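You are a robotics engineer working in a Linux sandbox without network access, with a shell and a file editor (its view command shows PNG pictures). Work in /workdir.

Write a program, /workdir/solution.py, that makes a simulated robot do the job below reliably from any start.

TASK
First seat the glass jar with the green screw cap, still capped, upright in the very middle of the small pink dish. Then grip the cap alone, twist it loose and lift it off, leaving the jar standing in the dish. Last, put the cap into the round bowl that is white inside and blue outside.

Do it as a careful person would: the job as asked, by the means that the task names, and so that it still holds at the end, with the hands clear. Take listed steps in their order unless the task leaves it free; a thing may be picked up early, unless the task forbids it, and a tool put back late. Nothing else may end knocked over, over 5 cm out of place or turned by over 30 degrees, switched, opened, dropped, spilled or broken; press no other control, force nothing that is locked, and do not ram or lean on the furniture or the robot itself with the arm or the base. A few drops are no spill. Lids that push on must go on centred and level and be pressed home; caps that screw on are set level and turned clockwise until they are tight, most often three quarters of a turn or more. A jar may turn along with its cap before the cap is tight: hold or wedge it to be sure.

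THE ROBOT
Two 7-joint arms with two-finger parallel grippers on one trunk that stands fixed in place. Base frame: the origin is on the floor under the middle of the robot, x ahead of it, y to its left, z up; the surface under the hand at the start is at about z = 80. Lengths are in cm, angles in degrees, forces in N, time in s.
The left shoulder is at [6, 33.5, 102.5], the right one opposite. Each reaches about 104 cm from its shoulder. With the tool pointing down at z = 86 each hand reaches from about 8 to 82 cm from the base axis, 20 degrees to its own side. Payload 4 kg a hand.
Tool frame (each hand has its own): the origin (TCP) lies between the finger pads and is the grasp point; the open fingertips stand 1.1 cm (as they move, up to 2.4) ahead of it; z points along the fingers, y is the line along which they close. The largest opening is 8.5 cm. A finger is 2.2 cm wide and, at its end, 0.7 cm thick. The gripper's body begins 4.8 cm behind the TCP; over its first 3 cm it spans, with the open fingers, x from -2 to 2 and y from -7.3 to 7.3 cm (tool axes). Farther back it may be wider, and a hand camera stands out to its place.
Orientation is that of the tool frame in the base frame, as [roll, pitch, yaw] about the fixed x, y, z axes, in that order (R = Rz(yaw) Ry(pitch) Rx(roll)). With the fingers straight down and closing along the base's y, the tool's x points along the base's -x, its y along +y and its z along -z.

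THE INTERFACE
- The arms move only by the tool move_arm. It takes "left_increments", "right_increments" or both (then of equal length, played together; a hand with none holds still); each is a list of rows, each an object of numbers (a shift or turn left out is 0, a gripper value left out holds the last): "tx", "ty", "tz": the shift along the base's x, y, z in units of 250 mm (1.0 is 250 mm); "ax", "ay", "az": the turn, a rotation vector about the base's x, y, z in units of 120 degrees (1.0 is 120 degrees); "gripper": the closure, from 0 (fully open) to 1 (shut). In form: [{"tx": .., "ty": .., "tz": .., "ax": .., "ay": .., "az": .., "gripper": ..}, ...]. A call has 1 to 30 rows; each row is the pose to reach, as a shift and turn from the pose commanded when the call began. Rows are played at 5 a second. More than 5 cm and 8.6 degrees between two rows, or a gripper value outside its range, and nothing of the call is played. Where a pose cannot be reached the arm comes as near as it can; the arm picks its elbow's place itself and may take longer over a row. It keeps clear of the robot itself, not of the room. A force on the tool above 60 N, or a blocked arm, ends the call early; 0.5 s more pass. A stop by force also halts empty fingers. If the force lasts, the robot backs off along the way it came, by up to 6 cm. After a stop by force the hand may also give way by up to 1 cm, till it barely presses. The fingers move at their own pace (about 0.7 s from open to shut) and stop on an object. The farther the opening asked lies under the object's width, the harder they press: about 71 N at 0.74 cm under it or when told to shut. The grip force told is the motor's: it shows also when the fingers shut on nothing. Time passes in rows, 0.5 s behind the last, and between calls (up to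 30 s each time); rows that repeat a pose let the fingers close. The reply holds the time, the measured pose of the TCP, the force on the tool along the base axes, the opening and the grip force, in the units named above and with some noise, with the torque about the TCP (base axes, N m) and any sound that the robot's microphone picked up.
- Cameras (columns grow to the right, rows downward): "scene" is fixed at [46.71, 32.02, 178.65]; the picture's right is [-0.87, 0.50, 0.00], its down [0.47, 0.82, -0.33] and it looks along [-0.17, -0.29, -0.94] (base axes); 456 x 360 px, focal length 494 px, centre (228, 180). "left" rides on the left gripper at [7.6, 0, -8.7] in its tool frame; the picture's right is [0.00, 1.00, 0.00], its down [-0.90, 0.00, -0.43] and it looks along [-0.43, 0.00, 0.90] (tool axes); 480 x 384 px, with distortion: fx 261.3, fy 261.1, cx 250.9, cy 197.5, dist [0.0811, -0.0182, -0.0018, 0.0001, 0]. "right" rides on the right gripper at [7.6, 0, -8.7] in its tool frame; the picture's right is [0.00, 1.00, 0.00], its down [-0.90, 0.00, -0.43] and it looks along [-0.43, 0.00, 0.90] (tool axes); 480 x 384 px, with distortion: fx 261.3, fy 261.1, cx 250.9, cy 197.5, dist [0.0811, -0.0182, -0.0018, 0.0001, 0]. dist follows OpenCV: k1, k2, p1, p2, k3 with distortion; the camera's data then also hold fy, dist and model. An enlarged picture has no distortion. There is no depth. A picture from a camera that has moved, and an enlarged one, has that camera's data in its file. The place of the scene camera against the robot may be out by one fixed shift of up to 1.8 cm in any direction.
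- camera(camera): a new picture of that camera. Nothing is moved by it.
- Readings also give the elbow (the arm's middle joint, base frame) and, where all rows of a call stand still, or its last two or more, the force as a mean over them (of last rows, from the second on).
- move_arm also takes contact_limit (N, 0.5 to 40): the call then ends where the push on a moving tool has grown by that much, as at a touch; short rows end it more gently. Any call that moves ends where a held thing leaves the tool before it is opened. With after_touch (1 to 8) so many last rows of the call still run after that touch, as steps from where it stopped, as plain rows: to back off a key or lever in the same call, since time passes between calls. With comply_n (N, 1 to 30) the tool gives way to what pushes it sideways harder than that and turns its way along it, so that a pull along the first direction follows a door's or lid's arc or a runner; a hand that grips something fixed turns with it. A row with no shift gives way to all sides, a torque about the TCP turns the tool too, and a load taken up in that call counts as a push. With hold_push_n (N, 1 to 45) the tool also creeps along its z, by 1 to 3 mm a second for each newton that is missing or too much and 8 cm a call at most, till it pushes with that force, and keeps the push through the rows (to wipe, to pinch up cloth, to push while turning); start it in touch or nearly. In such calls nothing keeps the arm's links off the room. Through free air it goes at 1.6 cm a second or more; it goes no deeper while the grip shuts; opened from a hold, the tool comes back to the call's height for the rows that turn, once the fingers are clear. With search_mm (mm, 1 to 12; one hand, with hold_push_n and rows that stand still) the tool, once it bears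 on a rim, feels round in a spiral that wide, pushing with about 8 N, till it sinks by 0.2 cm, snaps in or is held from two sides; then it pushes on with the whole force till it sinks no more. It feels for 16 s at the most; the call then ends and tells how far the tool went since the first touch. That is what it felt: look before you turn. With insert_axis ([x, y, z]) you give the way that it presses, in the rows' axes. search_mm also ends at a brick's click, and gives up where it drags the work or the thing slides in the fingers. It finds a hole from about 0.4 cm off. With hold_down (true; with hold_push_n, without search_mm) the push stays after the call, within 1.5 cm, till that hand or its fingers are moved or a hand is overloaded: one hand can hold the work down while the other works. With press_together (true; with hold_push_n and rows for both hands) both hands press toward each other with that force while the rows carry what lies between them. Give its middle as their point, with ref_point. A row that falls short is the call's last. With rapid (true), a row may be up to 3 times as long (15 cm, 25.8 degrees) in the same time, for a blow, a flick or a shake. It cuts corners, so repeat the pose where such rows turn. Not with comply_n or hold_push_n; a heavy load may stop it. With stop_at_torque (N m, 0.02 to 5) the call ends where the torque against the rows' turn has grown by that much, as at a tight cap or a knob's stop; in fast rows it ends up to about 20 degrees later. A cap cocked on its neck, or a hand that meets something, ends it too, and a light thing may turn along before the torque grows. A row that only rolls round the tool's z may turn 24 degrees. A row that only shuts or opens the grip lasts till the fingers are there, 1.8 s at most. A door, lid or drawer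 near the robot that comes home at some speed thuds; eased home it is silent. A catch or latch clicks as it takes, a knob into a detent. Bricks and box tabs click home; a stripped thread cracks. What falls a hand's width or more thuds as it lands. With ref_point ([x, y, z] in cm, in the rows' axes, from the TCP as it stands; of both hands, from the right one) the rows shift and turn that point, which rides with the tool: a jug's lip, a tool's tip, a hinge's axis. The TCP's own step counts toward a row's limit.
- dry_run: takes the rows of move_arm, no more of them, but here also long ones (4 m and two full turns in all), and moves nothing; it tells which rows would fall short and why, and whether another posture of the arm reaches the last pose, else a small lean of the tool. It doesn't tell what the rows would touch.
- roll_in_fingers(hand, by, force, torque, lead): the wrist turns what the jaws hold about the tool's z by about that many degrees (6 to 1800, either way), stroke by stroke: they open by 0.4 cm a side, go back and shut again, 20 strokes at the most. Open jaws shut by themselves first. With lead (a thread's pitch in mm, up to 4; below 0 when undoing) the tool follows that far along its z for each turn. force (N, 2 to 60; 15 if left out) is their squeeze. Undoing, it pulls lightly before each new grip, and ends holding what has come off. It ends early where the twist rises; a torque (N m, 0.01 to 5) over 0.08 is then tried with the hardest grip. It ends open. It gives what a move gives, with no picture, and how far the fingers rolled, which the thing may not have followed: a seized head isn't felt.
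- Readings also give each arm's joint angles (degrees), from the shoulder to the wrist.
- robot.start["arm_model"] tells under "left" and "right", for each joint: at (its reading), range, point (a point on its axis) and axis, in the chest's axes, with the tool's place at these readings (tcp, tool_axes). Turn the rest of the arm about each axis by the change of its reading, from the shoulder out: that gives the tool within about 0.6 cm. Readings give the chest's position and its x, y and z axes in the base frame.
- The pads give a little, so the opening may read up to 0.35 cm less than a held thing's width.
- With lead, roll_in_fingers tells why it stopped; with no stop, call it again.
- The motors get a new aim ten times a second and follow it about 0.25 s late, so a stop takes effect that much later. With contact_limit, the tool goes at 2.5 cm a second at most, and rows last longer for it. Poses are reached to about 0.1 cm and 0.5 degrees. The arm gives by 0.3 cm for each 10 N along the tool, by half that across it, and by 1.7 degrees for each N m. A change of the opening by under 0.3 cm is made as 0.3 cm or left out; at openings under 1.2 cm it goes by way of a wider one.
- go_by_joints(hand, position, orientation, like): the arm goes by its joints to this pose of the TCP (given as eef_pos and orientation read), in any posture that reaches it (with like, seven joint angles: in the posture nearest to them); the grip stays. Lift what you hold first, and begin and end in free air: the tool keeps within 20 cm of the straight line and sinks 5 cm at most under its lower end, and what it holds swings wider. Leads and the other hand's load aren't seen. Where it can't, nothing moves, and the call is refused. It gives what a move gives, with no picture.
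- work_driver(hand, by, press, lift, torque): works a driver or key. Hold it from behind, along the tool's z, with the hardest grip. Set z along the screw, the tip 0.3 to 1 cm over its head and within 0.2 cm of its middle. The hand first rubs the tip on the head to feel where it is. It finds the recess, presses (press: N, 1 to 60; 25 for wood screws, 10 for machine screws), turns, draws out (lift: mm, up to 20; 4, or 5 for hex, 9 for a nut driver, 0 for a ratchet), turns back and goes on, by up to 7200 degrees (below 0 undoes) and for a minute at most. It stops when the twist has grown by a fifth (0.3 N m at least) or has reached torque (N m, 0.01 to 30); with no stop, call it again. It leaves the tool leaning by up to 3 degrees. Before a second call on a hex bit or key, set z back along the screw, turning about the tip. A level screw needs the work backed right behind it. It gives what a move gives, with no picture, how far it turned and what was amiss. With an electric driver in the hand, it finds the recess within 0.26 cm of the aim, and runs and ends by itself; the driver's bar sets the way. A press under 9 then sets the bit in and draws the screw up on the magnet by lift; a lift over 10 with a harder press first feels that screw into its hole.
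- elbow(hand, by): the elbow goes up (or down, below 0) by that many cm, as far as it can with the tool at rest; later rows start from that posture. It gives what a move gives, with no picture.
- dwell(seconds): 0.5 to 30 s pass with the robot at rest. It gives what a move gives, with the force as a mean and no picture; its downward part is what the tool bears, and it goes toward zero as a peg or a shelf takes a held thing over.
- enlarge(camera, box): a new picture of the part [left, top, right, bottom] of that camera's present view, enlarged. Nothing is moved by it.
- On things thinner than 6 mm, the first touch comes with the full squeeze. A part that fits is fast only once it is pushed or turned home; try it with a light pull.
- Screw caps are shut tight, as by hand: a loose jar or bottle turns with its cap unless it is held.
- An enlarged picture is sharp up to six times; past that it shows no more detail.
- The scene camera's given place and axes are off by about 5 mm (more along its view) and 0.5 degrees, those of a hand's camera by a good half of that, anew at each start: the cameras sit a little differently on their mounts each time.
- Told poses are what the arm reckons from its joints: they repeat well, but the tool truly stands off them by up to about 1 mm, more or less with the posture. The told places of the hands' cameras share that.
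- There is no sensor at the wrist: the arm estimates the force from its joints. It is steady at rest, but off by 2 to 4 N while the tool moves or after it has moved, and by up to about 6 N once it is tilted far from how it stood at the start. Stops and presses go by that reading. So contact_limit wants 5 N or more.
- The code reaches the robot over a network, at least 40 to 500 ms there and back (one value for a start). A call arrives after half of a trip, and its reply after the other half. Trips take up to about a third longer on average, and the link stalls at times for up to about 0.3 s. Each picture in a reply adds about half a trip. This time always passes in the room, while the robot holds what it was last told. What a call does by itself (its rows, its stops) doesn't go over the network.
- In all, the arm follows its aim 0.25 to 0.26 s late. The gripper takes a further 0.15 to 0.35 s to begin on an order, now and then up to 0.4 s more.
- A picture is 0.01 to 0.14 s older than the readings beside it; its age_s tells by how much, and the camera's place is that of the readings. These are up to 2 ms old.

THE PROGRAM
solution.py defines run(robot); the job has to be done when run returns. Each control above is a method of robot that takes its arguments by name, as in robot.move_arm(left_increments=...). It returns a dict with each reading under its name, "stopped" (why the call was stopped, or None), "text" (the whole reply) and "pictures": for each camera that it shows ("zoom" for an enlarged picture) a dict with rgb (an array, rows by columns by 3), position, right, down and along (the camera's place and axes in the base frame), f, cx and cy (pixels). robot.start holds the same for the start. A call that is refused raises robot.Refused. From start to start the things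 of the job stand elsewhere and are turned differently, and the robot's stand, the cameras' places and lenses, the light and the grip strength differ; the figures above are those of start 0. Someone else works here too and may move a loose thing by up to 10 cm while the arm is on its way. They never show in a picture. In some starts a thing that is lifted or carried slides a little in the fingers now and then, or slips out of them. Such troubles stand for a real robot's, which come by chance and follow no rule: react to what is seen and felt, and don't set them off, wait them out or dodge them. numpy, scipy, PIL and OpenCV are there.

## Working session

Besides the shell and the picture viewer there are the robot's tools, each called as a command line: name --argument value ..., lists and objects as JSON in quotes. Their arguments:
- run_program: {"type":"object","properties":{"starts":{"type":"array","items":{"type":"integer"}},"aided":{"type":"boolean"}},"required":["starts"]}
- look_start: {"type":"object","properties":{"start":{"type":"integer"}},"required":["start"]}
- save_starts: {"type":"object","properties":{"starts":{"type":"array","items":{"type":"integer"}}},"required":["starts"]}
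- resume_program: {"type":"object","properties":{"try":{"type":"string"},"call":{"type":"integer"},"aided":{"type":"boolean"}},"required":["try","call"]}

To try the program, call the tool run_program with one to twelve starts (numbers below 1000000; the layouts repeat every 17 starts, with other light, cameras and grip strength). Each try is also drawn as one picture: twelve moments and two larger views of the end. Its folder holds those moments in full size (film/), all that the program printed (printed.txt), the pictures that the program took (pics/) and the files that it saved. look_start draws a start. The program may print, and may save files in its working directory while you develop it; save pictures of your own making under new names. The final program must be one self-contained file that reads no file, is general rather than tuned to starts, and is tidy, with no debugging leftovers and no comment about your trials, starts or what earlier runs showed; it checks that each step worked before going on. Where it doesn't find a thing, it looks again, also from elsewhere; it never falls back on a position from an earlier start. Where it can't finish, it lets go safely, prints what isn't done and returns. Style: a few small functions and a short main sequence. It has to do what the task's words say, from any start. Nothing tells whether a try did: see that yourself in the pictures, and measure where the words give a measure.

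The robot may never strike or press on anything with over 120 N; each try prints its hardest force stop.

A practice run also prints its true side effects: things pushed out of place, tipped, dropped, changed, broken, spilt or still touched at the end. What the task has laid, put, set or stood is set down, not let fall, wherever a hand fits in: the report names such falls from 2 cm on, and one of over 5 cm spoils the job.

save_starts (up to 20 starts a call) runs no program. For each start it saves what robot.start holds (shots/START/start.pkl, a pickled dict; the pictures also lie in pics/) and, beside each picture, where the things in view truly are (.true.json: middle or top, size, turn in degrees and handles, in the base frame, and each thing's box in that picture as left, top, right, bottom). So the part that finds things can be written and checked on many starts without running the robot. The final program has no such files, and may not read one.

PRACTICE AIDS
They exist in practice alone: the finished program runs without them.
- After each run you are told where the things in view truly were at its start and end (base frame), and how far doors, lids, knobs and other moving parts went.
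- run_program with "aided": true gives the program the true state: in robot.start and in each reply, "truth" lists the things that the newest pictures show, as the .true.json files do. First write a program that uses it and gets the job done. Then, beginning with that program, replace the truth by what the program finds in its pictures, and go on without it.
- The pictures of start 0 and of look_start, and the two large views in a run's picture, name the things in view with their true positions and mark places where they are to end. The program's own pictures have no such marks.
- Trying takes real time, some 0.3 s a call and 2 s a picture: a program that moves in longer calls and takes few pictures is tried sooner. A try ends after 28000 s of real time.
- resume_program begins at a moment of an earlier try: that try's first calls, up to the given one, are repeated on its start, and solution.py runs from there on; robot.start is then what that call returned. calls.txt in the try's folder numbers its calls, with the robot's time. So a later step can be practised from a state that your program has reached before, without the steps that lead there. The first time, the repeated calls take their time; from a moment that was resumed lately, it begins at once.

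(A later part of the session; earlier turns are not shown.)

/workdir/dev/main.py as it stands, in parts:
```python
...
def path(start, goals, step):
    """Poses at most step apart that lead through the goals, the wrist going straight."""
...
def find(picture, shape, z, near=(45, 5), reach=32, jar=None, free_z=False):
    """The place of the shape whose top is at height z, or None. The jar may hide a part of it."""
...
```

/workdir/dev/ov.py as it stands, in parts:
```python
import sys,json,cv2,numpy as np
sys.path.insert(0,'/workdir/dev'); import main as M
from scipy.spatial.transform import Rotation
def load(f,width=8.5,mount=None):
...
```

run_program --starts '[3001,3002,3003,3004,3005,3006,3007,3008,3009,3010]'

```text
start 3001: the program ran to its end; ended at 356 s after 167 calls; force stops 0; side effects: none; picture: runs/046_start3001/film.png
truly, at the start (base frame, cm): mint jar middle [49.5, 2.2, 85.4], turned -27.0 degrees; jewellery dish top [54.1, 21.3, 80.3], turned -90.0 degrees; lid middle [49.5, 2.2, 90.4], turned -27.0 degrees; cereal bowl top [45.4, -15.4, 80.8], turned -173.0 degrees; calculator divide key middle [48.7, 32.9, 82.4], slid to -0.0 (shut 0.0, open 0.2); calculator times key middle [45.5, 32.9, 82.4], slid to -0.0 (shut 0.0, open 0.2); calculator minus key middle [42.3, 32.9, 82.4], slid to -0.0 (shut 0.0, open 0.2); calculator nine key middle [48.7, 36.3, 82.4], slid to -0.0 (shut 0.0, open 0.2); calculator six key middle [45.5, 36.3, 82.4], slid to -0.0 (shut 0.0, open 0.2); calculator plus key middle [39.1, 32.9, 82.4], slid to -0.0 (shut 0.0, open 0.2); calculator three key middle [42.3, 36.3, 82.4], slid to -0.0 (shut 0.0, open 0.2); jewellery dish middle [54.1, 21.3, 80.9], turned -90.0 degrees; arcade game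 left button middle [43.5, -32.0, 88.2], slid to -0.0 (shut 0.0, open 0.3); calculator equals key middle [39.1, 36.3, 82.4], slid to -0.0 (shut 0.0, open 0.2); calculator eight key middle [48.7, 39.7, 82.4], slid to -0.0 (shut 0.0, open 0.2); calculator five key middle [45.5, 39.7, 82.4], slid to -0.0 (shut 0.0, open 0.2)
truly, at the end (base frame, cm): mint jar middle [54.0, 21.8, 85.8], turned 60.0 degrees; lid middle [45.6, -15.5, 81.5], turned -112.0 degrees; cereal bowl top [45.4, -15.4, 80.8], turned -173.0 degrees; arcade game right button middle [43.5, -36.5, 88.2], slid to -0.0 (shut 0.0, open 0.3); arcade game left button middle [43.5, -32.0, 88.2], slid to -0.0 (shut 0.0, open 0.3); arcade game start button middle [43.5, -44.0, 88.2], slid to -0.0 (shut 0.0, open 0.3); arcade game fire button middle [43.5, -51.5, 88.2], slid to -0.0 (shut 0.0, open 0.3); arcade game middle [52.5, -42.0, 101.3], turned -90.0 degrees; calculator clear key middle [39.1, 43.1, 82.4], slid to -0.0 (shut 0.0, open 0.2); calculator zero key middle [39.1, 39.7, 82.4], slid to -0.0 (shut 0.0, open 0.2); arcade game switch middle [37.0, -52.0, 83.7], turned to -0.0 degrees (shut 0.0, open 50.0); calculator equals key middle [39.1, 36.3, 82.4], slid to -0.0 (shut 0.0, open 0.2); calculator plus key middle [39.1, 32.9, 82.4], slid to -0.0 (shut 0.0, open 0.2); calculator one key middle [42.3, 43.1, 82.4], slid to -0.0 (shut 0.0, open 0.2); calculator two key middle [42.3, 39.7, 82.4], slid to -0.0 (shut 0.0, open 0.2); calculator three key middle [42.3, 36.3, 82.4], slid to -0.0 (shut 0.0, open 0.2)
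truly, parts that move: calculator divide key slides from 0 (shut) to 2 (open) mm: -0 at the start, -0 to -0 on the way, -0 at the end; calculator times key slides from 0 (shut) to 2 (open) mm: -0 at the start, -0 to -0 on the way, -0 at the end; calculator minus key slides from 0 (shut) to 2 (open) mm: -0 at the start, -0 to -0 on the way, -0 at the end; calculator nine key slides from 0 (shut) to 2 (open) mm: -0 at the start, -0 to -0 on the way, -0 at the end; calculator six key slides from 0 (shut) to 2 (open) mm: -0 at the start, -0 to -0 on the way, -0 at the end; calculator plus key slides from 0 (shut) to 2 (open) mm: -0 at the start, -0 to -0 on the way, -0 at the end; calculator three key slides from 0 (shut) to 2 (open) mm: -0 at the start, -0 to -0 on the way, -0 at the end; arcade game left button slides from 0 (shut) to 3 (open) mm: -0 at the start, -0 to -0 on the way, -0 at the end
Trying again: the jar is not seated in the middle of the dish
Done: the open jar stands in the dish and its cap lies in the bowl.

start 3002: the program ran to its end; ended at 247 s after 131 calls; force stops 0; side effects: none; picture: runs/046_start3002/film.png
truly, at the start (base frame, cm): mint jar middle [49.2, 0.2, 85.4], turned 129.0 degrees; jewellery dish top [32.8, 21.0, 80.3], turned -94.0 degrees; lid middle [49.2, 0.2, 90.4], turned 129.0 degrees; cereal bowl top [57.4, -15.3, 80.8], turned 9.0 degrees; arcade game left button middle [38.5, -32.0, 88.2], slid to -0.0 (shut 0.0, open 0.3); arcade game right button middle [38.5, -36.5, 88.2], slid to -0.0 (shut 0.0, open 0.3); arcade game middle [47.5, -42.0, 101.3], turned -90.0 degrees; cereal bowl middle [57.4, -15.3, 83.4], turned 9.0 degrees; calculator times key middle [40.5, 32.9, 82.4], slid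 to -0.0 (shut 0.0, open 0.2); calculator minus key middle [37.3, 32.9, 82.4], slid to -0.0 (shut 0.0, open 0.2); calculator divide key middle [43.7, 32.9, 82.4], slid to -0.0 (shut 0.0, open 0.2); calculator plus key middle [34.1, 32.9, 82.4], slid to -0.0 (shut 0.0, open 0.2); jewellery dish middle [32.8, 21.0, 80.9], turned -94.0 degrees; arcade game start button middle [38.5, -44.0, 88.2], slid to -0.0 (shut 0.0, open 0.3); calculator six key middle [40.5, 36.3, 82.4], slid to -0.0 (shut 0.0, open 0.2); calculator three key middle [37.3, 36.3, 82.4], slid to -0.0 (shut 0.0, open 0.2)
truly, at the end (base frame, cm): mint jar middle [32.7, 21.0, 85.8], turned -144.0 degrees; lid middle [57.7, -15.5, 81.5], turned 175.0 degrees; cereal bowl top [57.4, -15.3, 80.8], turned 9.0 degrees; arcade game right button middle [38.5, -36.5, 88.2], slid to -0.0 (shut 0.0, open 0.3); arcade game left button middle [38.5, -32.0, 88.2], slid to -0.0 (shut 0.0, open 0.3); arcade game start button middle [38.5, -44.0, 88.2], slid to -0.0 (shut 0.0, open 0.3); arcade game middle [47.5, -42.0, 101.3], turned -90.0 degrees; arcade game fire button middle [38.5, -51.5, 88.2], slid to -0.0 (shut 0.0, open 0.3); calculator clear key middle [34.1, 43.1, 82.4], slid to -0.0 (shut 0.0, open 0.2); calculator zero key middle [34.1, 39.7, 82.4], slid to -0.0 (shut 0.0, open 0.2); calculator equals key middle [34.1, 36.3, 82.4], slid to -0.0 (shut 0.0, open 0.2); arcade game switch middle [32.0, -52.0, 83.7], turned to -0.0 degrees (shut 0.0, open 50.0); calculator one key middle [37.3, 43.1, 82.4], slid to -0.0 (shut 0.0, open 0.2); calculator two key middle [37.3, 39.7, 82.4], slid to -0.0 (shut 0.0, open 0.2); calculator plus key middle [34.1, 32.9, 82.4], slid to -0.0 (shut 0.0, open 0.2); calculator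 three key middle [37.3, 36.3, 82.4], slid to -0.0 (shut 0.0, open 0.2)
truly, parts that move: arcade game left button slides from 0 (shut) to 3 (open) mm: -0 at the start, -0 to -0 on the way, -0 at the end; arcade game right button slides from 0 (shut) to 3 (open) mm: -0 at the start, -0 to -0 on the way, -0 at the end; calculator times key slides from 0 (shut) to 2 (open) mm: -0 at the start, -0 to -0 on the way, -0 at the end; calculator minus key slides from 0 (shut) to 2 (open) mm: -0 at the start, -0 to -0 on the way, -0 at the end; calculator divide key slides from 0 (shut) to 2 (open) mm: -0 at the start, -0 to -0 on the way, -0 at the end; calculator plus key slides from 0 (shut) to 2 (open) mm: -0 at the start, -0 to -0 on the way, -0 at the end; arcade game start button slides from 0 (shut) to 3 (open) mm: -0 at the start, -0 to -0 on the way, -0 at the end; calculator six key slides from 0 (shut) to 2 (open) mm: -0 at the start, -0 to -0 on the way, -0 at the end
Done: the open jar stands in the dish and its cap lies in the bowl.

start 3003: the program ran to its end; ended at 309 s after 164 calls; force stops 0; side effects: none; picture: runs/046_start3003/film.png
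truly, at the start (base frame, cm): mint jar middle [53.2, 5.8, 85.4], turned 174.0 degrees; jewellery dish top [44.0, 19.6, 80.3], turned -10.0 degrees; lid middle [53.2, 5.8, 90.4], turned 174.0 degrees; cereal bowl top [34.4, 1.8, 80.8], turned 20.0 degrees; calculator divide key middle [43.7, 32.9, 82.4], slid to -0.0 (shut 0.0, open 0.2); calculator nine key middle [43.7, 36.3, 82.4], slid to -0.0 (shut 0.0, open 0.2); calculator eight key middle [43.7, 39.7, 82.4], slid to -0.0 (shut 0.0, open 0.2); calculator times key middle [40.5, 32.9, 82.4], slid to -0.0 (shut 0.0, open 0.2); calculator six key middle [40.5, 36.3, 82.4], slid to -0.0 (shut 0.0, open 0.2); calculator seven key middle [43.7, 43.1, 82.4], slid to -0.0 (shut 0.0, open 0.2); calculator five key middle [40.5, 39.7, 82.4], slid to -0.0 (shut 0.0, open 0.2); calculator middle [42.0, 38.0, 81.1], turned -90.0 degrees; calculator minus key middle [37.3, 32.9, 82.4], slid to -0.0 (shut 0.0, open 0.2); calculator three key middle [37.3, 36.3, 82.4], slid to -0.0 (shut 0.0, open 0.2); calculator four key middle [40.5, 43.1, 82.4], slid to -0.0 (shut 0.0, open 0.2); calculator two key middle [37.3, 39.7, 82.4], slid to -0.0 (shut 0.0, open 0.2)
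truly, at the end (base frame, cm): mint jar middle [44.0, 17.6, 85.8], turned 175.0 degrees; lid middle [34.5, 1.7, 81.5], turned 115.0 degrees; cereal bowl top [34.4, 1.8, 80.8], turned 20.0 degrees; arcade game right button middle [38.5, -36.5, 88.2], slid to -0.0 (shut 0.0, open 0.3); arcade game left button middle [38.5, -32.0, 88.2], slid to -0.0 (shut 0.0, open 0.3); arcade game start button middle [38.5, -44.0, 88.2], slid to -0.0 (shut 0.0, open 0.3); arcade game middle [47.5, -42.0, 101.3], turned -90.0 degrees; arcade game fire button middle [38.5, -51.5, 88.2], slid to -0.0 (shut 0.0, open 0.3); arcade game switch middle [32.0, -52.0, 83.7], turned to -0.0 degrees (shut 0.0, open 50.0); calculator plus key middle [34.1, 32.9, 82.4], slid to -0.0 (shut 0.0, open 0.2); calculator minus key middle [37.3, 32.9, 82.4], slid to -0.0 (shut 0.0, open 0.2); calculator middle [42.0, 38.0, 81.1], turned -90.0 degrees
truly, parts that move: calculator divide key slides from 0 (shut) to 2 (open) mm: -0 at the start, -0 to -0 on the way, -0 at the end; calculator nine key slides from 0 (shut) to 2 (open) mm: -0 at the start, -0 to -0 on the way, -0 at the end; calculator eight key slides from 0 (shut) to 2 (open) mm: -0 at the start, -0 to -0 on the way, -0 at the end; calculator times key slides from 0 (shut) to 2 (open) mm: -0 at the start, -0 to -0 on the way, -0 at the end; calculator six key slides from 0 (shut) to 2 (open) mm: -0 at the start, -0 to -0 on the way, -0 at the end; calculator seven key slides from 0 (shut) to 2 (open) mm: -0 at the start, -0 to -0 on the way, -0 at the end; calculator five key slides from 0 (shut) to 2 (open) mm: -0 at the start, -0 to -0 on the way, -0 at the end; calculator minus key slides from 0 (shut) to 2 (open) mm: -0 at the start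, -0 to -0 on the way, -0 at the end
Trying again: the jar is not seated in the middle of the dish
Done: the open jar stands in the dish and its cap lies in the bowl.

start 3004: the program ran to its end; ended at 255 s after 121 calls; force stops 0; side effects: none; picture: runs/046_start3004/film.png
truly, at the start (base frame, cm): mint jar middle [29.7, 8.8, 85.4], turned -75.0 degrees; jewellery dish top [49.5, 28.3, 80.3], turned -85.0 degrees; lid middle [29.7, 8.8, 90.4], turned -75.0 degrees; cereal bowl top [45.0, -0.8, 80.8], turned 176.0 degrees; cereal bowl middle [45.0, -0.8, 83.4], turned 176.0 degrees; calculator divide key middle [38.7, 37.9, 82.4], slid to -0.0 (shut 0.0, open 0.2); calculator nine key middle [38.7, 41.3, 82.4], slid to -0.0 (shut 0.0, open 0.2); calculator times key middle [35.5, 37.9, 82.4], slid to -0.0 (shut 0.0, open 0.2); calculator eight key middle [38.7, 44.7, 82.4], slid to -0.0 (shut 0.0, open 0.2); calculator six key middle [35.5, 41.3, 82.4], slid to -0.0 (shut 0.0, open 0.2); jewellery dish middle [49.5, 28.3, 80.9], turned -85.0 degrees; arcade game left button middle [33.5, -27.0, 88.2], slid to -0.0 (shut 0.0, open 0.3); calculator minus key middle [32.3, 37.9, 82.4], slid to -0.0 (shut 0.0, open 0.2); calculator five key middle [35.5, 44.7, 82.4], slid to -0.0 (shut 0.0, open 0.2); calculator middle [37.0, 43.0, 81.1], turned -90.0 degrees; calculator seven key middle [38.7, 48.1, 82.4], slid to -0.0 (shut 0.0, open 0.2)
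truly, at the end (base frame, cm): mint jar middle [49.7, 28.1, 85.8], turned 21.0 degrees; lid middle [45.2, -0.9, 81.5], turned -151.0 degrees; cereal bowl top [45.0, -0.9, 80.8], turned 176.0 degrees; arcade game middle [42.5, -37.0, 101.3], turned -90.0 degrees; arcade game start button middle [33.5, -39.0, 88.2], slid to -0.0 (shut 0.0, open 0.3); arcade game right button middle [33.5, -31.5, 88.2], slid to -0.0 (shut 0.0, open 0.3); arcade game fire button middle [33.5, -46.5, 88.2], slid to -0.0 (shut 0.0, open 0.3); arcade game left button middle [33.5, -27.0, 88.2], slid to -0.0 (shut 0.0, open 0.3); arcade game switch middle [27.0, -47.0, 83.7], turned to -0.0 degrees (shut 0.0, open 50.0); calculator equals key middle [29.1, 41.3, 82.4], slid to -0.0 (shut 0.0, open 0.2); calculator zero key middle [29.1, 44.7, 82.4], slid to -0.0 (shut 0.0, open 0.2); calculator plus key middle [29.1, 37.9, 82.4], slid to -0.0 (shut 0.0, open 0.2); calculator clear key middle [29.1, 48.1, 82.4], slid to -0.0 (shut 0.0, open 0.2); calculator three key middle [32.3, 41.3, 82.4], slid to -0.0 (shut 0.0, open 0.2); calculator two key middle [32.3, 44.7, 82.4], slid to -0.0 (shut 0.0, open 0.2); calculator minus key middle [32.3, 37.9, 82.4], slid to -0.0 (shut 0.0, open 0.2)
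truly, parts that move: calculator divide key slides from 0 (shut) to 2 (open) mm: -0 at the start, -0 to -0 on the way, -0 at the end; calculator nine key slides from 0 (shut) to 2 (open) mm: -0 at the start, -0 to -0 on the way, -0 at the end; calculator times key slides from 0 (shut) to 2 (open) mm: -0 at the start, -0 to -0 on the way, -0 at the end; calculator eight key slides from 0 (shut) to 2 (open) mm: -0 at the start, -0 to -0 on the way, -0 at the end; calculator six key slides from 0 (shut) to 2 (open) mm: -0 at the start, -0 to -0 on the way, -0 at the end; arcade game left button slides from 0 (shut) to 3 (open) mm: -0 at the start, -0 to -0 on the way, -0 at the end; calculator minus key slides from 0 (shut) to 2 (open) mm: -0 at the start, -0 to -0 on the way, -0 at the end; calculator five key slides from 0 (shut) to 2 (open) mm: -0 at the start, -0 to -0 on the way, -0 at the end
Done: the open jar stands in the dish and its cap lies in the bowl.

start 3005: the program ran to its end; ended at 354 s after 162 calls; force stops 0; side effects: none; picture: runs/046_start3005/film.png
truly, at the start (base frame, cm): mint jar middle [30.8, -6.6, 85.4], turned 113.0 degrees; jewellery dish top [56.1, 9.8, 80.3], turned -160.0 degrees; lid middle [30.8, -6.6, 90.4], turned 113.0 degrees; cereal bowl top [48.7, -6.8, 80.8], turned -99.0 degrees; arcade game left button middle [38.5, -32.0, 88.2], slid to -0.0 (shut 0.0, open 0.3); arcade game right button middle [38.5, -36.5, 88.2], slid to -0.0 (shut 0.0, open 0.3); arcade game middle [47.5, -42.0, 101.3], turned -90.0 degrees; arcade game start button middle [38.5, -44.0, 88.2], slid to -0.0 (shut 0.0, open 0.3); jewellery dish middle [56.1, 9.8, 80.9], turned -160.0 degrees; cereal bowl middle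 [48.7, -6.8, 83.4], turned -99.0 degrees; calculator divide key middle [43.7, 32.9, 82.4], slid to -0.0 (shut 0.0, open 0.2); arcade game fire button middle [38.5, -51.5, 88.2], slid to -0.0 (shut 0.0, open 0.3); calculator times key middle [40.5, 32.9, 82.4], slid to -0.0 (shut 0.0, open 0.2); calculator minus key middle [37.3, 32.9, 82.4], slid to -0.0 (shut 0.0, open 0.2); calculator plus key middle [34.1, 32.9, 82.4], slid to -0.0 (shut 0.0, open 0.2); calculator nine key middle [43.7, 36.3, 82.4], slid to -0.0 (shut 0.0, open 0.2)
truly, at the end (base frame, cm): mint jar middle [55.2, 13.1, 85.8], turned 132.0 degrees; lid middle [49.0, -7.0, 81.5], turned -24.0 degrees; cereal bowl top [48.7, -6.9, 80.8], turned -99.0 degrees; arcade game right button middle [38.5, -36.5, 88.2], slid to -0.0 (shut 0.0, open 0.3); arcade game left button middle [38.5, -32.0, 88.2], slid to -0.0 (shut 0.0, open 0.3); arcade game start button middle [38.5, -44.0, 88.2], slid to -0.0 (shut 0.0, open 0.3); arcade game middle [47.5, -42.0, 101.3], turned -90.0 degrees; arcade game fire button middle [38.5, -51.5, 88.2], slid to -0.0 (shut 0.0, open 0.3); calculator clear key middle [34.1, 43.1, 82.4], slid to -0.0 (shut 0.0, open 0.2); calculator zero key middle [34.1, 39.7, 82.4], slid to -0.0 (shut 0.0, open 0.2); calculator equals key middle [34.1, 36.3, 82.4], slid to -0.0 (shut 0.0, open 0.2); arcade game switch middle [32.0, -52.0, 83.7], turned to -0.0 degrees (shut 0.0, open 50.0); calculator one key middle [37.3, 43.1, 82.4], slid to -0.0 (shut 0.0, open 0.2); calculator two key middle [37.3, 39.7, 82.4], slid to -0.0 (shut 0.0, open 0.2); calculator plus key middle [34.1, 32.9, 82.4], slid to -0.0 (shut 0.0, open 0.2); calculator three key middle [37.3, 36.3, 82.4], slid to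 -0.0 (shut 0.0, open 0.2)
truly, parts that move: arcade game left button slides from 0 (shut) to 3 (open) mm: -0 at the start, -0 to -0 on the way, -0 at the end; arcade game right button slides from 0 (shut) to 3 (open) mm: -0 at the start, -0 to -0 on the way, -0 at the end; arcade game start button slides from 0 (shut) to 3 (open) mm: -0 at the start, -0 to -0 on the way, -0 at the end; calculator divide key slides from 0 (shut) to 2 (open) mm: -0 at the start, -0 to -0 on the way, -0 at the end; arcade game fire button slides from 0 (shut) to 3 (open) mm: -0 at the start, -0 to -0 on the way, -0 at the end; calculator times key slides from 0 (shut) to 2 (open) mm: -0 at the start, -0 to -0 on the way, -0 at the end; calculator minus key slides from 0 (shut) to 2 (open) mm: -0 at the start, -0 to -0 on the way, -0 at the end; calculator plus key slides from 0 (shut) to 2 (open) mm: -0 at the start, -0 to -0 on the way, -0 at the end
Trying again: the jar is not seated in the middle of the dish
Done: the open jar stands in the dish and its cap lies in the bowl.

start 3006: the program ran to its end; ended at 282 s after 125 calls; force stops 0; side effects: none; picture: runs/046_start3006/film.png
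truly, at the start (base frame, cm): mint jar middle [31.1, -1.3, 85.4], turned 87.0 degrees; jewellery dish top [53.4, 4.3, 80.3], turned -78.0 degrees; lid middle [31.1, -1.3, 90.4], turned 87.0 degrees; cereal bowl top [61.5, -14.5, 80.8], turned -118.0 degrees; arcade game left button middle [38.5, -37.0, 88.2], slid to -0.0 (shut 0.0, open 0.3); arcade game right button middle [38.5, -41.5, 88.2], slid to -0.0 (shut 0.0, open 0.3); arcade game middle [47.5, -47.0, 101.3], turned -90.0 degrees; calculator divide key middle [43.7, 27.9, 82.4], slid to -0.0 (shut 0.0, open 0.2); calculator times key middle [40.5, 27.9, 82.4], slid to -0.0 (shut 0.0, open 0.2); jewellery dish middle [53.4, 4.3, 80.9], turned -78.0 degrees; calculator minus key middle [37.3, 27.9, 82.4], slid to -0.0 (shut 0.0, open 0.2); calculator plus key middle [34.1, 27.9, 82.4], slid to -0.0 (shut 0.0, open 0.2); calculator nine key middle [43.7, 31.3, 82.4], slid to -0.0 (shut 0.0, open 0.2); calculator six key middle [40.5, 31.3, 82.4], slid to -0.0 (shut 0.0, open 0.2); calculator three key middle [37.3, 31.3, 82.4], slid to -0.0 (shut 0.0, open 0.2); arcade game start button middle [38.5, -49.0, 88.2], slid to -0.0 (shut 0.0, open 0.3)
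truly, at the end (base frame, cm): mint jar middle [53.3, 4.3, 85.8], turned -171.0 degrees; lid middle [61.8, -14.5, 81.5], turned 127.0 degrees; cereal bowl top [61.5, -14.4, 80.8], turned -118.0 degrees; arcade game left button middle [38.5, -37.0, 88.2], slid to -0.0 (shut 0.0, open 0.3); arcade game right button middle [38.5, -41.5, 88.2], slid to -0.0 (shut 0.0, open 0.3); arcade game start button middle [38.5, -49.0, 88.2], slid to -0.0 (shut 0.0, open 0.3); arcade game middle [47.5, -47.0, 101.3], turned -90.0 degrees; calculator zero key middle [34.1, 34.7, 82.4], slid to -0.0 (shut 0.0, open 0.2); arcade game fire button middle [38.5, -56.5, 88.2], slid to -0.0 (shut 0.0, open 0.3); calculator equals key middle [34.1, 31.3, 82.4], slid to -0.0 (shut 0.0, open 0.2); calculator two key middle [37.3, 34.7, 82.4], slid to -0.0 (shut 0.0, open 0.2); calculator four key middle [40.5, 38.1, 82.4], slid to -0.0 (shut 0.0, open 0.2); calculator three key middle [37.3, 31.3, 82.4], slid to -0.0 (shut 0.0, open 0.2); calculator plus key middle [34.1, 27.9, 82.4], slid to -0.0 (shut 0.0, open 0.2); calculator five key middle [40.5, 34.7, 82.4], slid to -0.0 (shut 0.0, open 0.2); arcade game switch middle [32.0, -57.0, 83.7], turned to -0.0 degrees (shut 0.0, open 50.0)
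truly, parts that move: arcade game left button slides from 0 (shut) to 3 (open) mm: -0 at the start, -0 to -0 on the way, -0 at the end; arcade game right button slides from 0 (shut) to 3 (open) mm: -0 at the start, -0 to -0 on the way, -0 at the end; calculator divide key slides from 0 (shut) to 2 (open) mm: -0 at the start, -0 to -0 on the way, -0 at the end; calculator times key slides from 0 (shut) to 2 (open) mm: -0 at the start, -0 to -0 on the way, -0 at the end; calculator minus key slides from 0 (shut) to 2 (open) mm: -0 at the start, -0 to -0 on the way, -0 at the end; calculator plus key slides from 0 (shut) to 2 (open) mm: -0 at the start, -0 to -0 on the way, -0 at the end; calculator nine key slides from 0 (shut) to 2 (open) mm: -0 at the start, -0 to -0 on the way, -0 at the end; calculator six key slides from 0 (shut) to 2 (open) mm: -0 at the start, -0 to -0 on the way, -0 at the end
Done: the open jar stands in the dish and its cap lies in the bowl.

start 3007: the program ran to its end; ended at 238 s after 115 calls; force stops 0; side effects: none; picture: runs/046_start3007/film.png
truly, at the start (base frame, cm): mint jar middle [45.3, 0.3, 85.4], turned 174.0 degrees; jewellery dish top [48.6, 21.0, 80.3], turned 53.0 degrees; lid middle [45.3, 0.3, 90.4], turned 174.0 degrees; cereal bowl top [41.9, -16.7, 80.8], turned 102.0 degrees; cereal bowl middle [41.9, -16.7, 83.4], turned 102.0 degrees; arcade game left button middle [38.5, -32.0, 88.2], slid to -0.0 (shut 0.0, open 0.3); jewellery dish middle [48.6, 21.0, 80.9], turned 53.0 degrees; arcade game right button middle [38.5, -36.5, 88.2], slid to -0.0 (shut 0.0, open 0.3); arcade game middle [47.5, -42.0, 101.3], turned -90.0 degrees; calculator divide key middle [43.7, 32.9, 82.4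], slid to -0.0 (shut 0.0, open 0.2); calculator times key middle [40.5, 32.9, 82.4], slid to -0.0 (shut 0.0, open 0.2); calculator minus key middle [37.3, 32.9, 82.4], slid to -0.0 (shut 0.0, open 0.2); calculator plus key middle [34.1, 32.9, 82.4], slid to -0.0 (shut 0.0, open 0.2); calculator nine key middle [43.7, 36.3, 82.4], slid to -0.0 (shut 0.0, open 0.2); calculator six key middle [40.5, 36.3, 82.4], slid to -0.0 (shut 0.0, open 0.2); calculator three key middle [37.3, 36.3, 82.4], slid to -0.0 (shut 0.0, open 0.2)
truly, at the end (base frame, cm): mint jar middle [48.6, 21.1, 85.8], turned -133.0 degrees; lid middle [42.2, -16.9, 81.5], turned 54.0 degrees; cereal bowl top [41.9, -16.7, 80.8], turned 101.0 degrees; arcade game right button middle [38.5, -36.5, 88.2], slid to -0.0 (shut 0.0, open 0.3); arcade game left button middle [38.5, -32.0, 88.2], slid to -0.0 (shut 0.0, open 0.3); arcade game start button middle [38.5, -44.0, 88.2], slid to -0.0 (shut 0.0, open 0.3); arcade game middle [47.5, -42.0, 101.3], turned -90.0 degrees; arcade game fire button middle [38.5, -51.5, 88.2], slid to -0.0 (shut 0.0, open 0.3); calculator clear key middle [34.1, 43.1, 82.4], slid to -0.0 (shut 0.0, open 0.2); calculator zero key middle [34.1, 39.7, 82.4], slid to -0.0 (shut 0.0, open 0.2); calculator equals key middle [34.1, 36.3, 82.4], slid to -0.0 (shut 0.0, open 0.2); arcade game switch middle [32.0, -52.0, 83.7], turned to -0.0 degrees (shut 0.0, open 50.0); calculator one key middle [37.3, 43.1, 82.4], slid to -0.0 (shut 0.0, open 0.2); calculator two key middle [37.3, 39.7, 82.4], slid to -0.0 (shut 0.0, open 0.2); calculator plus key middle [34.1, 32.9, 82.4], slid to -0.0 (shut 0.0, open 0.2); calculator three key middle [37.3, 36.3, 82.4], slid to -0.0 (shut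 0.0, open 0.2)
truly, parts that move: arcade game left button slides from 0 (shut) to 3 (open) mm: -0 at the start, -0 to -0 on the way, -0 at the end; arcade game right button slides from 0 (shut) to 3 (open) mm: -0 at the start, -0 to -0 on the way, -0 at the end; calculator divide key slides from 0 (shut) to 2 (open) mm: -0 at the start, -0 to -0 on the way, -0 at the end; calculator times key slides from 0 (shut) to 2 (open) mm: -0 at the start, -0 to -0 on the way, -0 at the end; calculator minus key slides from 0 (shut) to 2 (open) mm: -0 at the start, -0 to -0 on the way, -0 at the end; calculator plus key slides from 0 (shut) to 2 (open) mm: -0 at the start, -0 to -0 on the way, -0 at the end; calculator nine key slides from 0 (shut) to 2 (open) mm: -0 at the start, -0 to -0 on the way, -0 at the end; calculator six key slides from 0 (shut) to 2 (open) mm: -0 at the start, -0 to -0 on the way, -0 at the end
Done: the open jar stands in the dish and its cap lies in the bowl.

start 3008: the program ran to its end; ended at 238 s after 123 calls; force stops 0; side effects: none; picture: runs/046_start3008/film.png
truly, at the start (base frame, cm): mint jar middle [31.0, -10.1, 85.4], turned -2.0 degrees; jewellery dish top [38.7, 12.9, 80.3], turned -6.0 degrees; lid middle [31.0, -10.1, 90.4], turned -2.0 degrees; cereal bowl top [59.3, -7.5, 80.8], turned -150.0 degrees; arcade game middle [47.5, -42.0, 101.3], turned -90.0 degrees; arcade game left button middle [38.5, -32.0, 88.2], slid to -0.0 (shut 0.0, open 0.3); arcade game right button middle [38.5, -36.5, 88.2], slid to -0.0 (shut 0.0, open 0.3); jewellery dish middle [38.7, 12.9, 80.9], turned -6.0 degrees; arcade game start button middle [38.5, -44.0, 88.2], slid to -0.0 (shut 0.0, open 0.3);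 calculator divide key middle [43.7, 32.9, 82.4], slid to -0.0 (shut 0.0, open 0.2); calculator times key middle [40.5, 32.9, 82.4], slid to -0.0 (shut 0.0, open 0.2); calculator minus key middle [37.3, 32.9, 82.4], slid to -0.0 (shut 0.0, open 0.2); cereal bowl middle [59.3, -7.5, 83.4], turned -150.0 degrees; calculator plus key middle [34.1, 32.9, 82.4], slid to -0.0 (shut 0.0, open 0.2); calculator nine key middle [43.7, 36.3, 82.4], slid to -0.0 (shut 0.0, open 0.2); calculator six key middle [40.5, 36.3, 82.4], slid to -0.0 (shut 0.0, open 0.2)
truly, at the end (base frame, cm): mint jar middle [38.9, 13.2, 85.8], turned -5.0 degrees; lid middle [59.6, -7.6, 81.5], turned -55.0 degrees; cereal bowl top [59.3, -7.5, 80.8], turned -150.0 degrees; arcade game right button middle [38.5, -36.5, 88.2], slid to -0.0 (shut 0.0, open 0.3); arcade game left button middle [38.5, -32.0, 88.2], slid to -0.0 (shut 0.0, open 0.3); arcade game start button middle [38.5, -44.0, 88.2], slid to -0.0 (shut 0.0, open 0.3); arcade game middle [47.5, -42.0, 101.3], turned -90.0 degrees; arcade game fire button middle [38.5, -51.5, 88.2], slid to -0.0 (shut 0.0, open 0.3); calculator clear key middle [34.1, 43.1, 82.4], slid to -0.0 (shut 0.0, open 0.2); calculator zero key middle [34.1, 39.7, 82.4], slid to -0.0 (shut 0.0, open 0.2); calculator equals key middle [34.1, 36.3, 82.4], slid to -0.0 (shut 0.0, open 0.2); arcade game switch middle [32.0, -52.0, 83.7], turned to -0.0 degrees (shut 0.0, open 50.0); calculator one key middle [37.3, 43.1, 82.4], slid to -0.0 (shut 0.0, open 0.2); calculator two key middle [37.3, 39.7, 82.4], slid to -0.0 (shut 0.0, open 0.2); calculator plus key middle [34.1, 32.9, 82.4], slid to -0.0 (shut 0.0, open 0.2); calculator three key middle [37.3, 36.3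, 82.4], slid to -0.0 (shut 0.0, open 0.2)
truly, parts that move: arcade game left button slides from 0 (shut) to 3 (open) mm: -0 at the start, -0 to -0 on the way, -0 at the end; arcade game right button slides from 0 (shut) to 3 (open) mm: -0 at the start, -0 to -0 on the way, -0 at the end; arcade game start button slides from 0 (shut) to 3 (open) mm: -0 at the start, -0 to -0 on the way, -0 at the end; calculator divide key slides from 0 (shut) to 2 (open) mm: -0 at the start, -0 to -0 on the way, -0 at the end; calculator times key slides from 0 (shut) to 2 (open) mm: -0 at the start, -0 to -0 on the way, -0 at the end; calculator minus key slides from 0 (shut) to 2 (open) mm: -0 at the start, -0 to -0 on the way, -0 at the end; calculator plus key slides from 0 (shut) to 2 (open) mm: -0 at the start, -0 to -0 on the way, -0 at the end; calculator nine key slides from 0 (shut) to 2 (open) mm: -0 at the start, -0 to -0 on the way, -0 at the end
Done: the open jar stands in the dish and its cap lies in the bowl.

start 3009: the program ran to its end; ended at 240 s after 118 calls; force stops 0; side effects: none; picture: runs/046_start3009/film.png
truly, at the start (base frame, cm): mint jar middle [30.1, 22.6, 85.4], turned -1.0 degrees; jewellery dish top [60.3, 15.0, 80.3], turned 35.0 degrees; lid middle [30.1, 22.6, 90.4], turned -1.0 degrees; cereal bowl top [36.3, 5.8, 80.8], turned 25.0 degrees; cereal bowl middle [36.3, 5.8, 83.4], turned 25.0 degrees; calculator four key middle [40.5, 43.1, 82.4], slid to -0.0 (shut 0.0, open 0.2); calculator seven key middle [43.7, 43.1, 82.4], slid to -0.0 (shut 0.0, open 0.2); calculator one key middle [37.3, 43.1, 82.4], slid to -0.0 (shut 0.0, open 0.2); calculator five key middle [40.5, 39.7, 82.4], slid to -0.0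 (shut 0.0, open 0.2); calculator clear key middle [34.1, 43.1, 82.4], slid to -0.0 (shut 0.0, open 0.2); calculator eight key middle [43.7, 39.7, 82.4], slid to -0.0 (shut 0.0, open 0.2); calculator two key middle [37.3, 39.7, 82.4], slid to -0.0 (shut 0.0, open 0.2); calculator zero key middle [34.1, 39.7, 82.4], slid to -0.0 (shut 0.0, open 0.2); calculator six key middle [40.5, 36.3, 82.4], slid to -0.0 (shut 0.0, open 0.2); calculator nine key middle [43.7, 36.3, 82.4], slid to -0.0 (shut 0.0, open 0.2); calculator three key middle [37.3, 36.3, 82.4], slid to -0.0 (shut 0.0, open 0.2)
truly, at the end (base frame, cm): mint jar middle [60.3, 15.1, 85.8], turned 35.0 degrees; lid middle [36.4, 5.7, 81.5], turned -142.0 degrees; cereal bowl top [36.3, 5.7, 80.8], turned 25.0 degrees; arcade game right button middle [38.5, -36.5, 88.2], slid to -0.0 (shut 0.0, open 0.3); arcade game left button middle [38.5, -32.0, 88.2], slid to -0.0 (shut 0.0, open 0.3); arcade game start button middle [38.5, -44.0, 88.2], slid to -0.0 (shut 0.0, open 0.3); arcade game middle [47.5, -42.0, 101.3], turned -90.0 degrees; arcade game fire button middle [38.5, -51.5, 88.2], slid to -0.0 (shut 0.0, open 0.3); calculator equals key middle [34.1, 36.3, 82.4], slid to -0.0 (shut 0.0, open 0.2); arcade game switch middle [32.0, -52.0, 83.7], turned to -0.0 degrees (shut 0.0, open 50.0); calculator plus key middle [34.1, 32.9, 82.4], slid to -0.0 (shut 0.0, open 0.2); calculator three key middle [37.3, 36.3, 82.4], slid to -0.0 (shut 0.0, open 0.2); calculator minus key middle [37.3, 32.9, 82.4], slid to -0.0 (shut 0.0, open 0.2); calculator times key middle [40.5, 32.9, 82.4], slid to -0.0 (shut 0.0, open 0.2); calculator middle [42.0, 38.0, 81.1], turned -90.0 degrees; calculator divide key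 middle [43.7, 32.9, 82.4], slid to -0.0 (shut 0.0, open 0.2)
truly, parts that move: calculator four key slides from 0 (shut) to 2 (open) mm: -0 at the start, -0 to -0 on the way, -0 at the end; calculator seven key slides from 0 (shut) to 2 (open) mm: -0 at the start, -0 to -0 on the way, -0 at the end; calculator one key slides from 0 (shut) to 2 (open) mm: -0 at the start, -0 to -0 on the way, -0 at the end; calculator five key slides from 0 (shut) to 2 (open) mm: -0 at the start, -0 to -0 on the way, -0 at the end; calculator clear key slides from 0 (shut) to 2 (open) mm: -0 at the start, -0 to -0 on the way, -0 at the end; calculator eight key slides from 0 (shut) to 2 (open) mm: -0 at the start, -0 to -0 on the way, -0 at the end; calculator two key slides from 0 (shut) to 2 (open) mm: -0 at the start, -0 to -0 on the way, -0 at the end; calculator zero key slides from 0 (shut) to 2 (open) mm: -0 at the start, -0 to -0 on the way, -0 at the end
Done: the open jar stands in the dish and its cap lies in the bowl.

start 3010: the program ran to its end; ended at 300 s after 122 calls; force stops 0; side effects: none; picture: runs/046_start3010/film.png
truly, at the start (base frame, cm): mint jar middle [34.4, 5.2, 85.4], turned 2.0 degrees; jewellery dish top [53.0, 4.7, 80.3], turned 82.0 degrees; lid middle [34.4, 5.2, 90.4], turned 2.0 degrees; cereal bowl top [49.7, -13.5, 80.8], turned -149.0 degrees; arcade game left button middle [38.5, -32.0, 88.2], slid to -0.0 (shut 0.0, open 0.3); calculator times key middle [40.5, 32.9, 82.4], slid to -0.0 (shut 0.0, open 0.2); arcade game middle [47.5, -42.0, 101.3], turned -90.0 degrees; calculator divide key middle [43.7, 32.9, 82.4], slid to -0.0 (shut 0.0, open 0.2); calculator minus key middle [37.3, 32.9, 82.4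], slid to -0.0 (shut 0.0, open 0.2); calculator plus key middle [34.1, 32.9, 82.4], slid to -0.0 (shut 0.0, open 0.2); cereal bowl middle [49.7, -13.5, 83.4], turned -149.0 degrees; arcade game right button middle [38.5, -36.5, 88.2], slid to -0.0 (shut 0.0, open 0.3); calculator six key middle [40.5, 36.3, 82.4], slid to -0.0 (shut 0.0, open 0.2); calculator nine key middle [43.7, 36.3, 82.4], slid to -0.0 (shut 0.0, open 0.2); calculator three key middle [37.3, 36.3, 82.4], slid to -0.0 (shut 0.0, open 0.2); calculator equals key middle [34.1, 36.3, 82.4], slid to -0.0 (shut 0.0, open 0.2)
truly, at the end (base frame, cm): mint jar middle [52.9, 4.7, 85.8], turned 84.0 degrees; lid middle [49.8, -13.5, 81.5], turned 22.0 degrees; cereal bowl top [49.7, -13.5, 80.8], turned -149.0 degrees; arcade game right button middle [38.5, -36.5, 88.2], slid to -0.0 (shut 0.0, open 0.3); arcade game left button middle [38.5, -32.0, 88.2], slid to -0.0 (shut 0.0, open 0.3); arcade game start button middle [38.5, -44.0, 88.2], slid to -0.0 (shut 0.0, open 0.3); arcade game middle [47.5, -42.0, 101.3], turned -90.0 degrees; arcade game fire button middle [38.5, -51.5, 88.2], slid to -0.0 (shut 0.0, open 0.3); arcade game switch middle [32.0, -52.0, 83.7], turned to -0.0 degrees (shut 0.0, open 50.0); calculator plus key middle [34.1, 32.9, 82.4], slid to -0.0 (shut 0.0, open 0.2); calculator middle [42.0, 38.0, 81.1], turned -90.0 degrees
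truly, parts that move: arcade game left button slides from 0 (shut) to 3 (open) mm: -0 at the start, -0 to -0 on the way, -0 at the end; calculator times key slides from 0 (shut) to 2 (open) mm: -0 at the start, -0 to -0 on the way, -0 at the end; calculator divide key slides from 0 (shut) to 2 (open) mm: -0 at the start, -0 to -0 on the way, -0 at the end; calculator minus key slides from 0 (shut) to 2 (open) mm: -0 at the start, -0 to -0 on the way, -0 at the end; calculator plus key slides from 0 (shut) to 2 (open) mm: -0 at the start, -0 to -0 on the way, -0 at the end; arcade game right button slides from 0 (shut) to 3 (open) mm: -0 at the start, -0 to -0 on the way, -0 at the end; calculator six key slides from 0 (shut) to 2 (open) mm: -0 at the start, -0 to -0 on the way, -0 at the end; calculator nine key slides from 0 (shut) to 2 (open) mm: -0 at the start, -0 to -0 on the way, -0 at the end
Done: the open jar stands in the dish and its cap lies in the bowl.
```

```bash
cd /workdir; cat > dev/seq.py <<'EOF'
import sys,glob; sys.path.insert(0,'/workdir/dev')
from ov import *
np.set_printoptions(precision=2,suppress=True)
for run in sys.argv[1:]:
    print('==',run)
    for f in sorted(glob.glob('/workdir/runs/%s/pics/*left.png'%run))[1:]:
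        p=load(f); held=abs(p['tcp'][2]-94.7)<.3
        if held: p=load(f,6.05)
        if p['R'][2,2]>-.9: continue
        jar=None
        for z in ([p['tcp'][2]-.3] if held else [M.SEATED_TOP]):
            jar=M.find(p,M.CAP,z,p['tcp'],14,free_z=True)
        d=M.find(p,M.DISH,M.DISH_RIM,p['tcp'],20,jar=jar)
        print(f[-12:-4],'tcp',p['tcp'],'held' if held else '','cap',None if jar is None else jar[:3],'dish',d)
EOF
python3 dev/seq.py 046_start3001 046_start3003 046_start3005
```

```text
== 046_start3001
017_left tcp [ 29.98   4.99 111.97]  cap None dish None
020_left tcp [49.2   2.38 96.88]  cap [49.48  2.29 91.19] dish [54.03 21.37 81.8  89.27]
022_left tcp [49.23  8.31 96.94]  cap [49.46  2.17 91.07] dish [53.93 21.24 81.8  89.68]
024_left tcp [ 49.2    8.32 102.98]  cap [49.42  2.11 91.12] dish [53.96 21.21 81.8  90.24]
027_left tcp [ 49.17  11.33 102.89]  cap [49.4   2.4  91.26] dish [53.96 21.44 81.8  90.63]
029_left tcp [ 49.12   2.25 102.84]  cap [49.42  2.29 91.13] dish [53.95 21.46 81.8  89.83]
031_left tcp [ 29.95   5.06 111.87]  cap None dish None
032_left tcp [ 29.98   5.07 111.87]  cap None dish None
033_left tcp [ 30.01   5.05 111.88]  cap None dish None
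036_left tcp [ 54.25  21.34 102.91]  cap None dish [54.01 21.24 81.8  90.13]
038_left tcp [ 49.46   2.19 102.94]  cap [49.44  2.29 91.14] dish [53.97 21.46 81.8  90.11]
042_left tcp [49.45  2.19 96.97]  cap [49.45  2.28 91.16] dish [53.97 21.36 81.8  89.48]
046_left tcp [49.5  2.2 91.3]  cap [49.47  2.33 91.18] dish [53.86 21.39 81.8  90.99]
053_left tcp [54.16 21.37 94.66] held cap [54.02 21.35 94.47] dish [54.02 21.27 81.8  90.55]
061_left tcp [54.6  21.84 96.61]  cap [54.44 21.92 91.48] dish [54.32 21.56 81.8  86.2 ]
066_left tcp [ 29.9    5.02 112.01]  cap None dish None
069_left tcp [53.71 21.89 96.85]  cap [54.47 21.91 91.48] dish [54.31 21.55 81.8  86.37]
073_left tcp [54.67 22.09 97.05]  cap [54.44 21.93 91.5 ] dish [54.3  21.56 81.8  86.26]
076_left tcp [54.54 22.16 91.26]  cap [54.45 21.92 91.55] dish [54.32 21.63 81.8  86.17]
090_left tcp [ 29.95   4.99 111.87]  cap None dish None
091_left tcp [ 29.98   4.96 111.9 ]  cap None dish None
092_left tcp [ 30.     4.96 111.89]  cap None dish None
095_left tcp [ 54.72  21.56 102.97]  cap None dish [54.32 21.58 81.8  85.96]
097_left tcp [ 49.22   2.04 102.86]  cap [49.11  2.25 91.14] dish [54.25 21.8  81.8  85.95]
101_left tcp [49.18  2.18 97.04]  cap [49.17  2.24 91.15] dish [54.3  21.69 81.8  85.12]
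104_left tcp [49.21  2.1  91.24]  cap [49.17  2.27 91.17] dish [54.18 21.68 81.8  86.6 ]
111_left tcp [54.33 21.7  94.63] held cap [54.2  21.67 94.52] dish [54.29 21.61 81.8  86.3 ]
118_left tcp [54.09 22.1  96.62]  cap [53.84 21.85 91.51] dish [53.89 21.81 81.8  84.82]
120_left tcp [ 29.89   4.97 111.84]  cap None dish None
139_left tcp [ 53.89  21.94 102.93]  cap [53.91 21.86 91.61] dish None
184_left tcp [ 45.62 -15.52  94.63] held cap None dish None
191_left tcp [ 45.59 -15.48 102.86]  cap None dish None
192_left tcp [ 45.59 -15.49 102.86]  cap None dish None
194_left tcp [ 53.91  21.93 102.94]  cap None dish None
== 046_start3003
017_left tcp [ 30.     5.05 111.93]  cap None dish [ 43.36  19.35  81.8  169.53]
020_left tcp [52.4   5.7  96.89]  cap [52.74  5.7  90.99] dish [ 43.61  19.35  81.8  169.97]
022_left tcp [52.45 11.58 96.92]  cap [53.27  5.36 90.88] dish [ 44.06  19.    81.8  170.03]
024_left tcp [ 52.5   11.71 102.94]  cap [53.29  5.33 90.94] dish [ 44.13  19.01  81.8  169.85]
027_left tcp [ 52.48  14.58 102.9 ]  cap [52.74  5.76 91.07] dish [ 43.7   19.4   81.8  169.76]
029_left tcp [ 52.41   5.67 102.79]  cap [52.73  5.7  91.04] dish [ 43.67  19.35  81.8  169.87]
031_left tcp [ 30.04   5.06 111.96]  cap None dish [ 43.38  19.34  81.8  169.62]
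032_left tcp [ 30.05   5.05 111.96]  cap None dish [ 43.39  19.34  81.8  169.72]
033_left tcp [ 30.07   5.04 111.95]  cap None dish [ 43.37  19.33  81.8  169.61]
036_left tcp [ 43.9   19.39 102.93]  cap None dish [ 43.54  19.47  81.8  169.85]
038_left tcp [ 53.23   5.79 103.01]  cap [52.72  5.67 91.1 ] dish [ 43.66  19.32  81.8  169.8 ]
042_left tcp [53.12  5.77 97.06]  cap [52.77  5.7  90.97] dish [ 43.65  19.35  81.8  170.04]
045_left tcp [53.2   5.75 91.22]  cap [52.75  5.73 91.05] dish [45.35 20.56 81.8  80.1 ]
052_left tcp [43.96 19.55 94.58] held cap [43.53 19.53 94.26] dish [ 43.5   19.47  81.8  169.52]
059_left tcp [44.38 19.91 96.72]  cap [44.74 18.34 91.65] dish [ 43.35  17.27  81.8  162.93]
064_left tcp [ 29.99   5.07 111.94]  cap None dish None
067_left tcp [43.96 18.52 96.92]  cap [44.73 18.32 91.62] dish [ 43.33  17.26  81.8  162.96]
070_left tcp [45.59 18.34 97.06]  cap [44.75 18.33 91.63] dish [ 43.36  17.26  81.8  163.06]
074_left tcp [45.41 18.38 91.28]  cap [44.81 18.29 91.46] dish [ 43.35  17.28  81.8  163.13]
086_left tcp [ 30.06   4.93 111.92]  cap None dish [ 43.26  17.44  81.8  163.06]
087_left tcp [ 30.06   4.94 111.93]  cap None dish [ 43.26  17.44  81.8  163.  ]
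088_left tcp [ 30.06   4.95 111.94]  cap None dish [ 43.26  17.45  81.8  163.12]
090_left tcp [ 43.69  17.58 102.92]  cap None dish [ 43.38  17.59  81.8  163.09]
093_left tcp [ 52.38   4.79 103.02]  cap [51.92  4.65 91.12] dish [ 43.53  17.47  81.8  163.01]
096_left tcp [52.4   4.73 97.04]  cap [51.96  4.62 90.97] dish [ 43.5   17.45  81.8  163.18]
100_left tcp [52.35  4.68 91.35]  cap [51.93  4.67 91.04] dish [45.31 18.46 81.8  73.3 ]
105_left tcp [43.83 17.59 94.54] held cap [43.41 17.59 94.15] dish [ 43.39  17.59  81.8  162.88]
111_left tcp [43.82 17.63 97.  ]  cap [43.55 17.54 91.47] dish [ 43.38  17.57  81.8  162.82]
113_left tcp [ 29.9    4.94 111.94]  cap None dish None
== 046_start3005
018_left tcp [ 29.96   4.94 111.89]  cap [30.73 -6.41 90.9 ] dish None
021_left tcp [30.59 -6.31 96.9 ]  cap [30.84 -6.66 90.56] dish None
023_left tcp [30.73 -0.39 96.93]  cap [30.8  -6.6  90.54] dish [ 53.25  10.38  81.8  110.1 ]
026_left tcp [ 30.55  -0.35 102.91]  cap [30.83 -6.65 90.6 ] dish None
028_left tcp [ 30.63   2.67 102.81]  cap [30.83 -6.55 90.62] dish None
031_left tcp [ 30.62  -6.39 102.89]  cap [30.81 -6.66 90.5 ] dish None
033_left tcp [ 29.95   5.01 112.03]  cap [30.75 -6.46 90.8 ] dish None
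034_left tcp [ 29.95   4.99 112.02]  cap [30.78 -6.49 90.76] dish None
035_left tcp [ 29.95   4.99 112.02]  cap [30.78 -6.49 90.77] dish None
038_left tcp [ 56.2    9.61 102.85]  cap None dish [56.03  9.67 81.8  20.15]
040_left tcp [ 30.69  -6.54 102.93]  cap [30.82 -6.65 90.48] dish None
044_left tcp [30.74 -6.67 96.97]  cap [30.8  -6.65 90.57] dish None
047_left tcp [30.74 -6.73 91.25]  cap [30.84 -6.63 90.52] dish None
054_left tcp [56.25  9.71 94.62] held cap [56.25  9.73 93.9 ] dish [56.1   9.72 81.8  20.25]
061_left tcp [56.48 10.16 96.59]  cap [56.48 10.19 90.94] dish [56.01  9.96 81.8  18.54]
066_left tcp [ 29.92   4.94 111.95]  cap None dish None
069_left tcp [56.89 10.19 96.87]  cap [56.48 10.15 90.94] dish [56.04  9.93 81.8  18.38]
072_left tcp [56.56 10.21 96.97]  cap [56.46 10.17 90.91] dish [56.    9.95 81.8  18.48]
076_left tcp [56.62 10.26 91.33]  cap [56.47 10.16 90.94] dish [56.03  9.97 81.8  18.53]
088_left tcp [ 29.89   5.01 111.92]  cap [30.78 -6.31 90.82] dish None
089_left tcp [ 29.89   5.   111.92]  cap [30.77 -6.31 90.82] dish None
090_left tcp [ 29.89   5.   111.92]  cap [30.77 -6.32 90.82] dish None
093_left tcp [ 56.02  10.06 102.89]  cap None dish [55.91 10.02 81.8  18.78]
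095_left tcp [ 30.73  -6.48 102.86]  cap [30.82 -6.56 90.49] dish None
099_left tcp [30.82 -6.58 96.99]  cap [30.84 -6.52 90.54] dish None
102_left tcp [30.8  -6.41 91.27]  cap [30.84 -6.49 90.5 ] dish None
108_left tcp [56.07 10.02 94.68] held cap [56.12 10.03 94.07] dish [55.96 10.03 81.8  18.69]
114_left tcp [55.99 10.11 96.85]  cap [55.15 13.01 90.98] dish [55.05 12.86 81.8  19.8 ]
116_left tcp [ 30.     4.98 111.91]  cap None dish None
136_left tcp [ 55.09  12.93 103.05]  cap [55.19 12.99 90.99] dish None
179_left tcp [49.   -7.03 94.63] held cap [49.42 -7.19 93.84] dish [54.53 12.57 81.8  19.98]
186_left tcp [ 49.01  -7.12 102.86]  cap None dish None
187_left tcp [ 49.01  -7.12 102.86]  cap None dish None
189_left tcp [ 55.01  12.98 102.88]  cap None dish None
```

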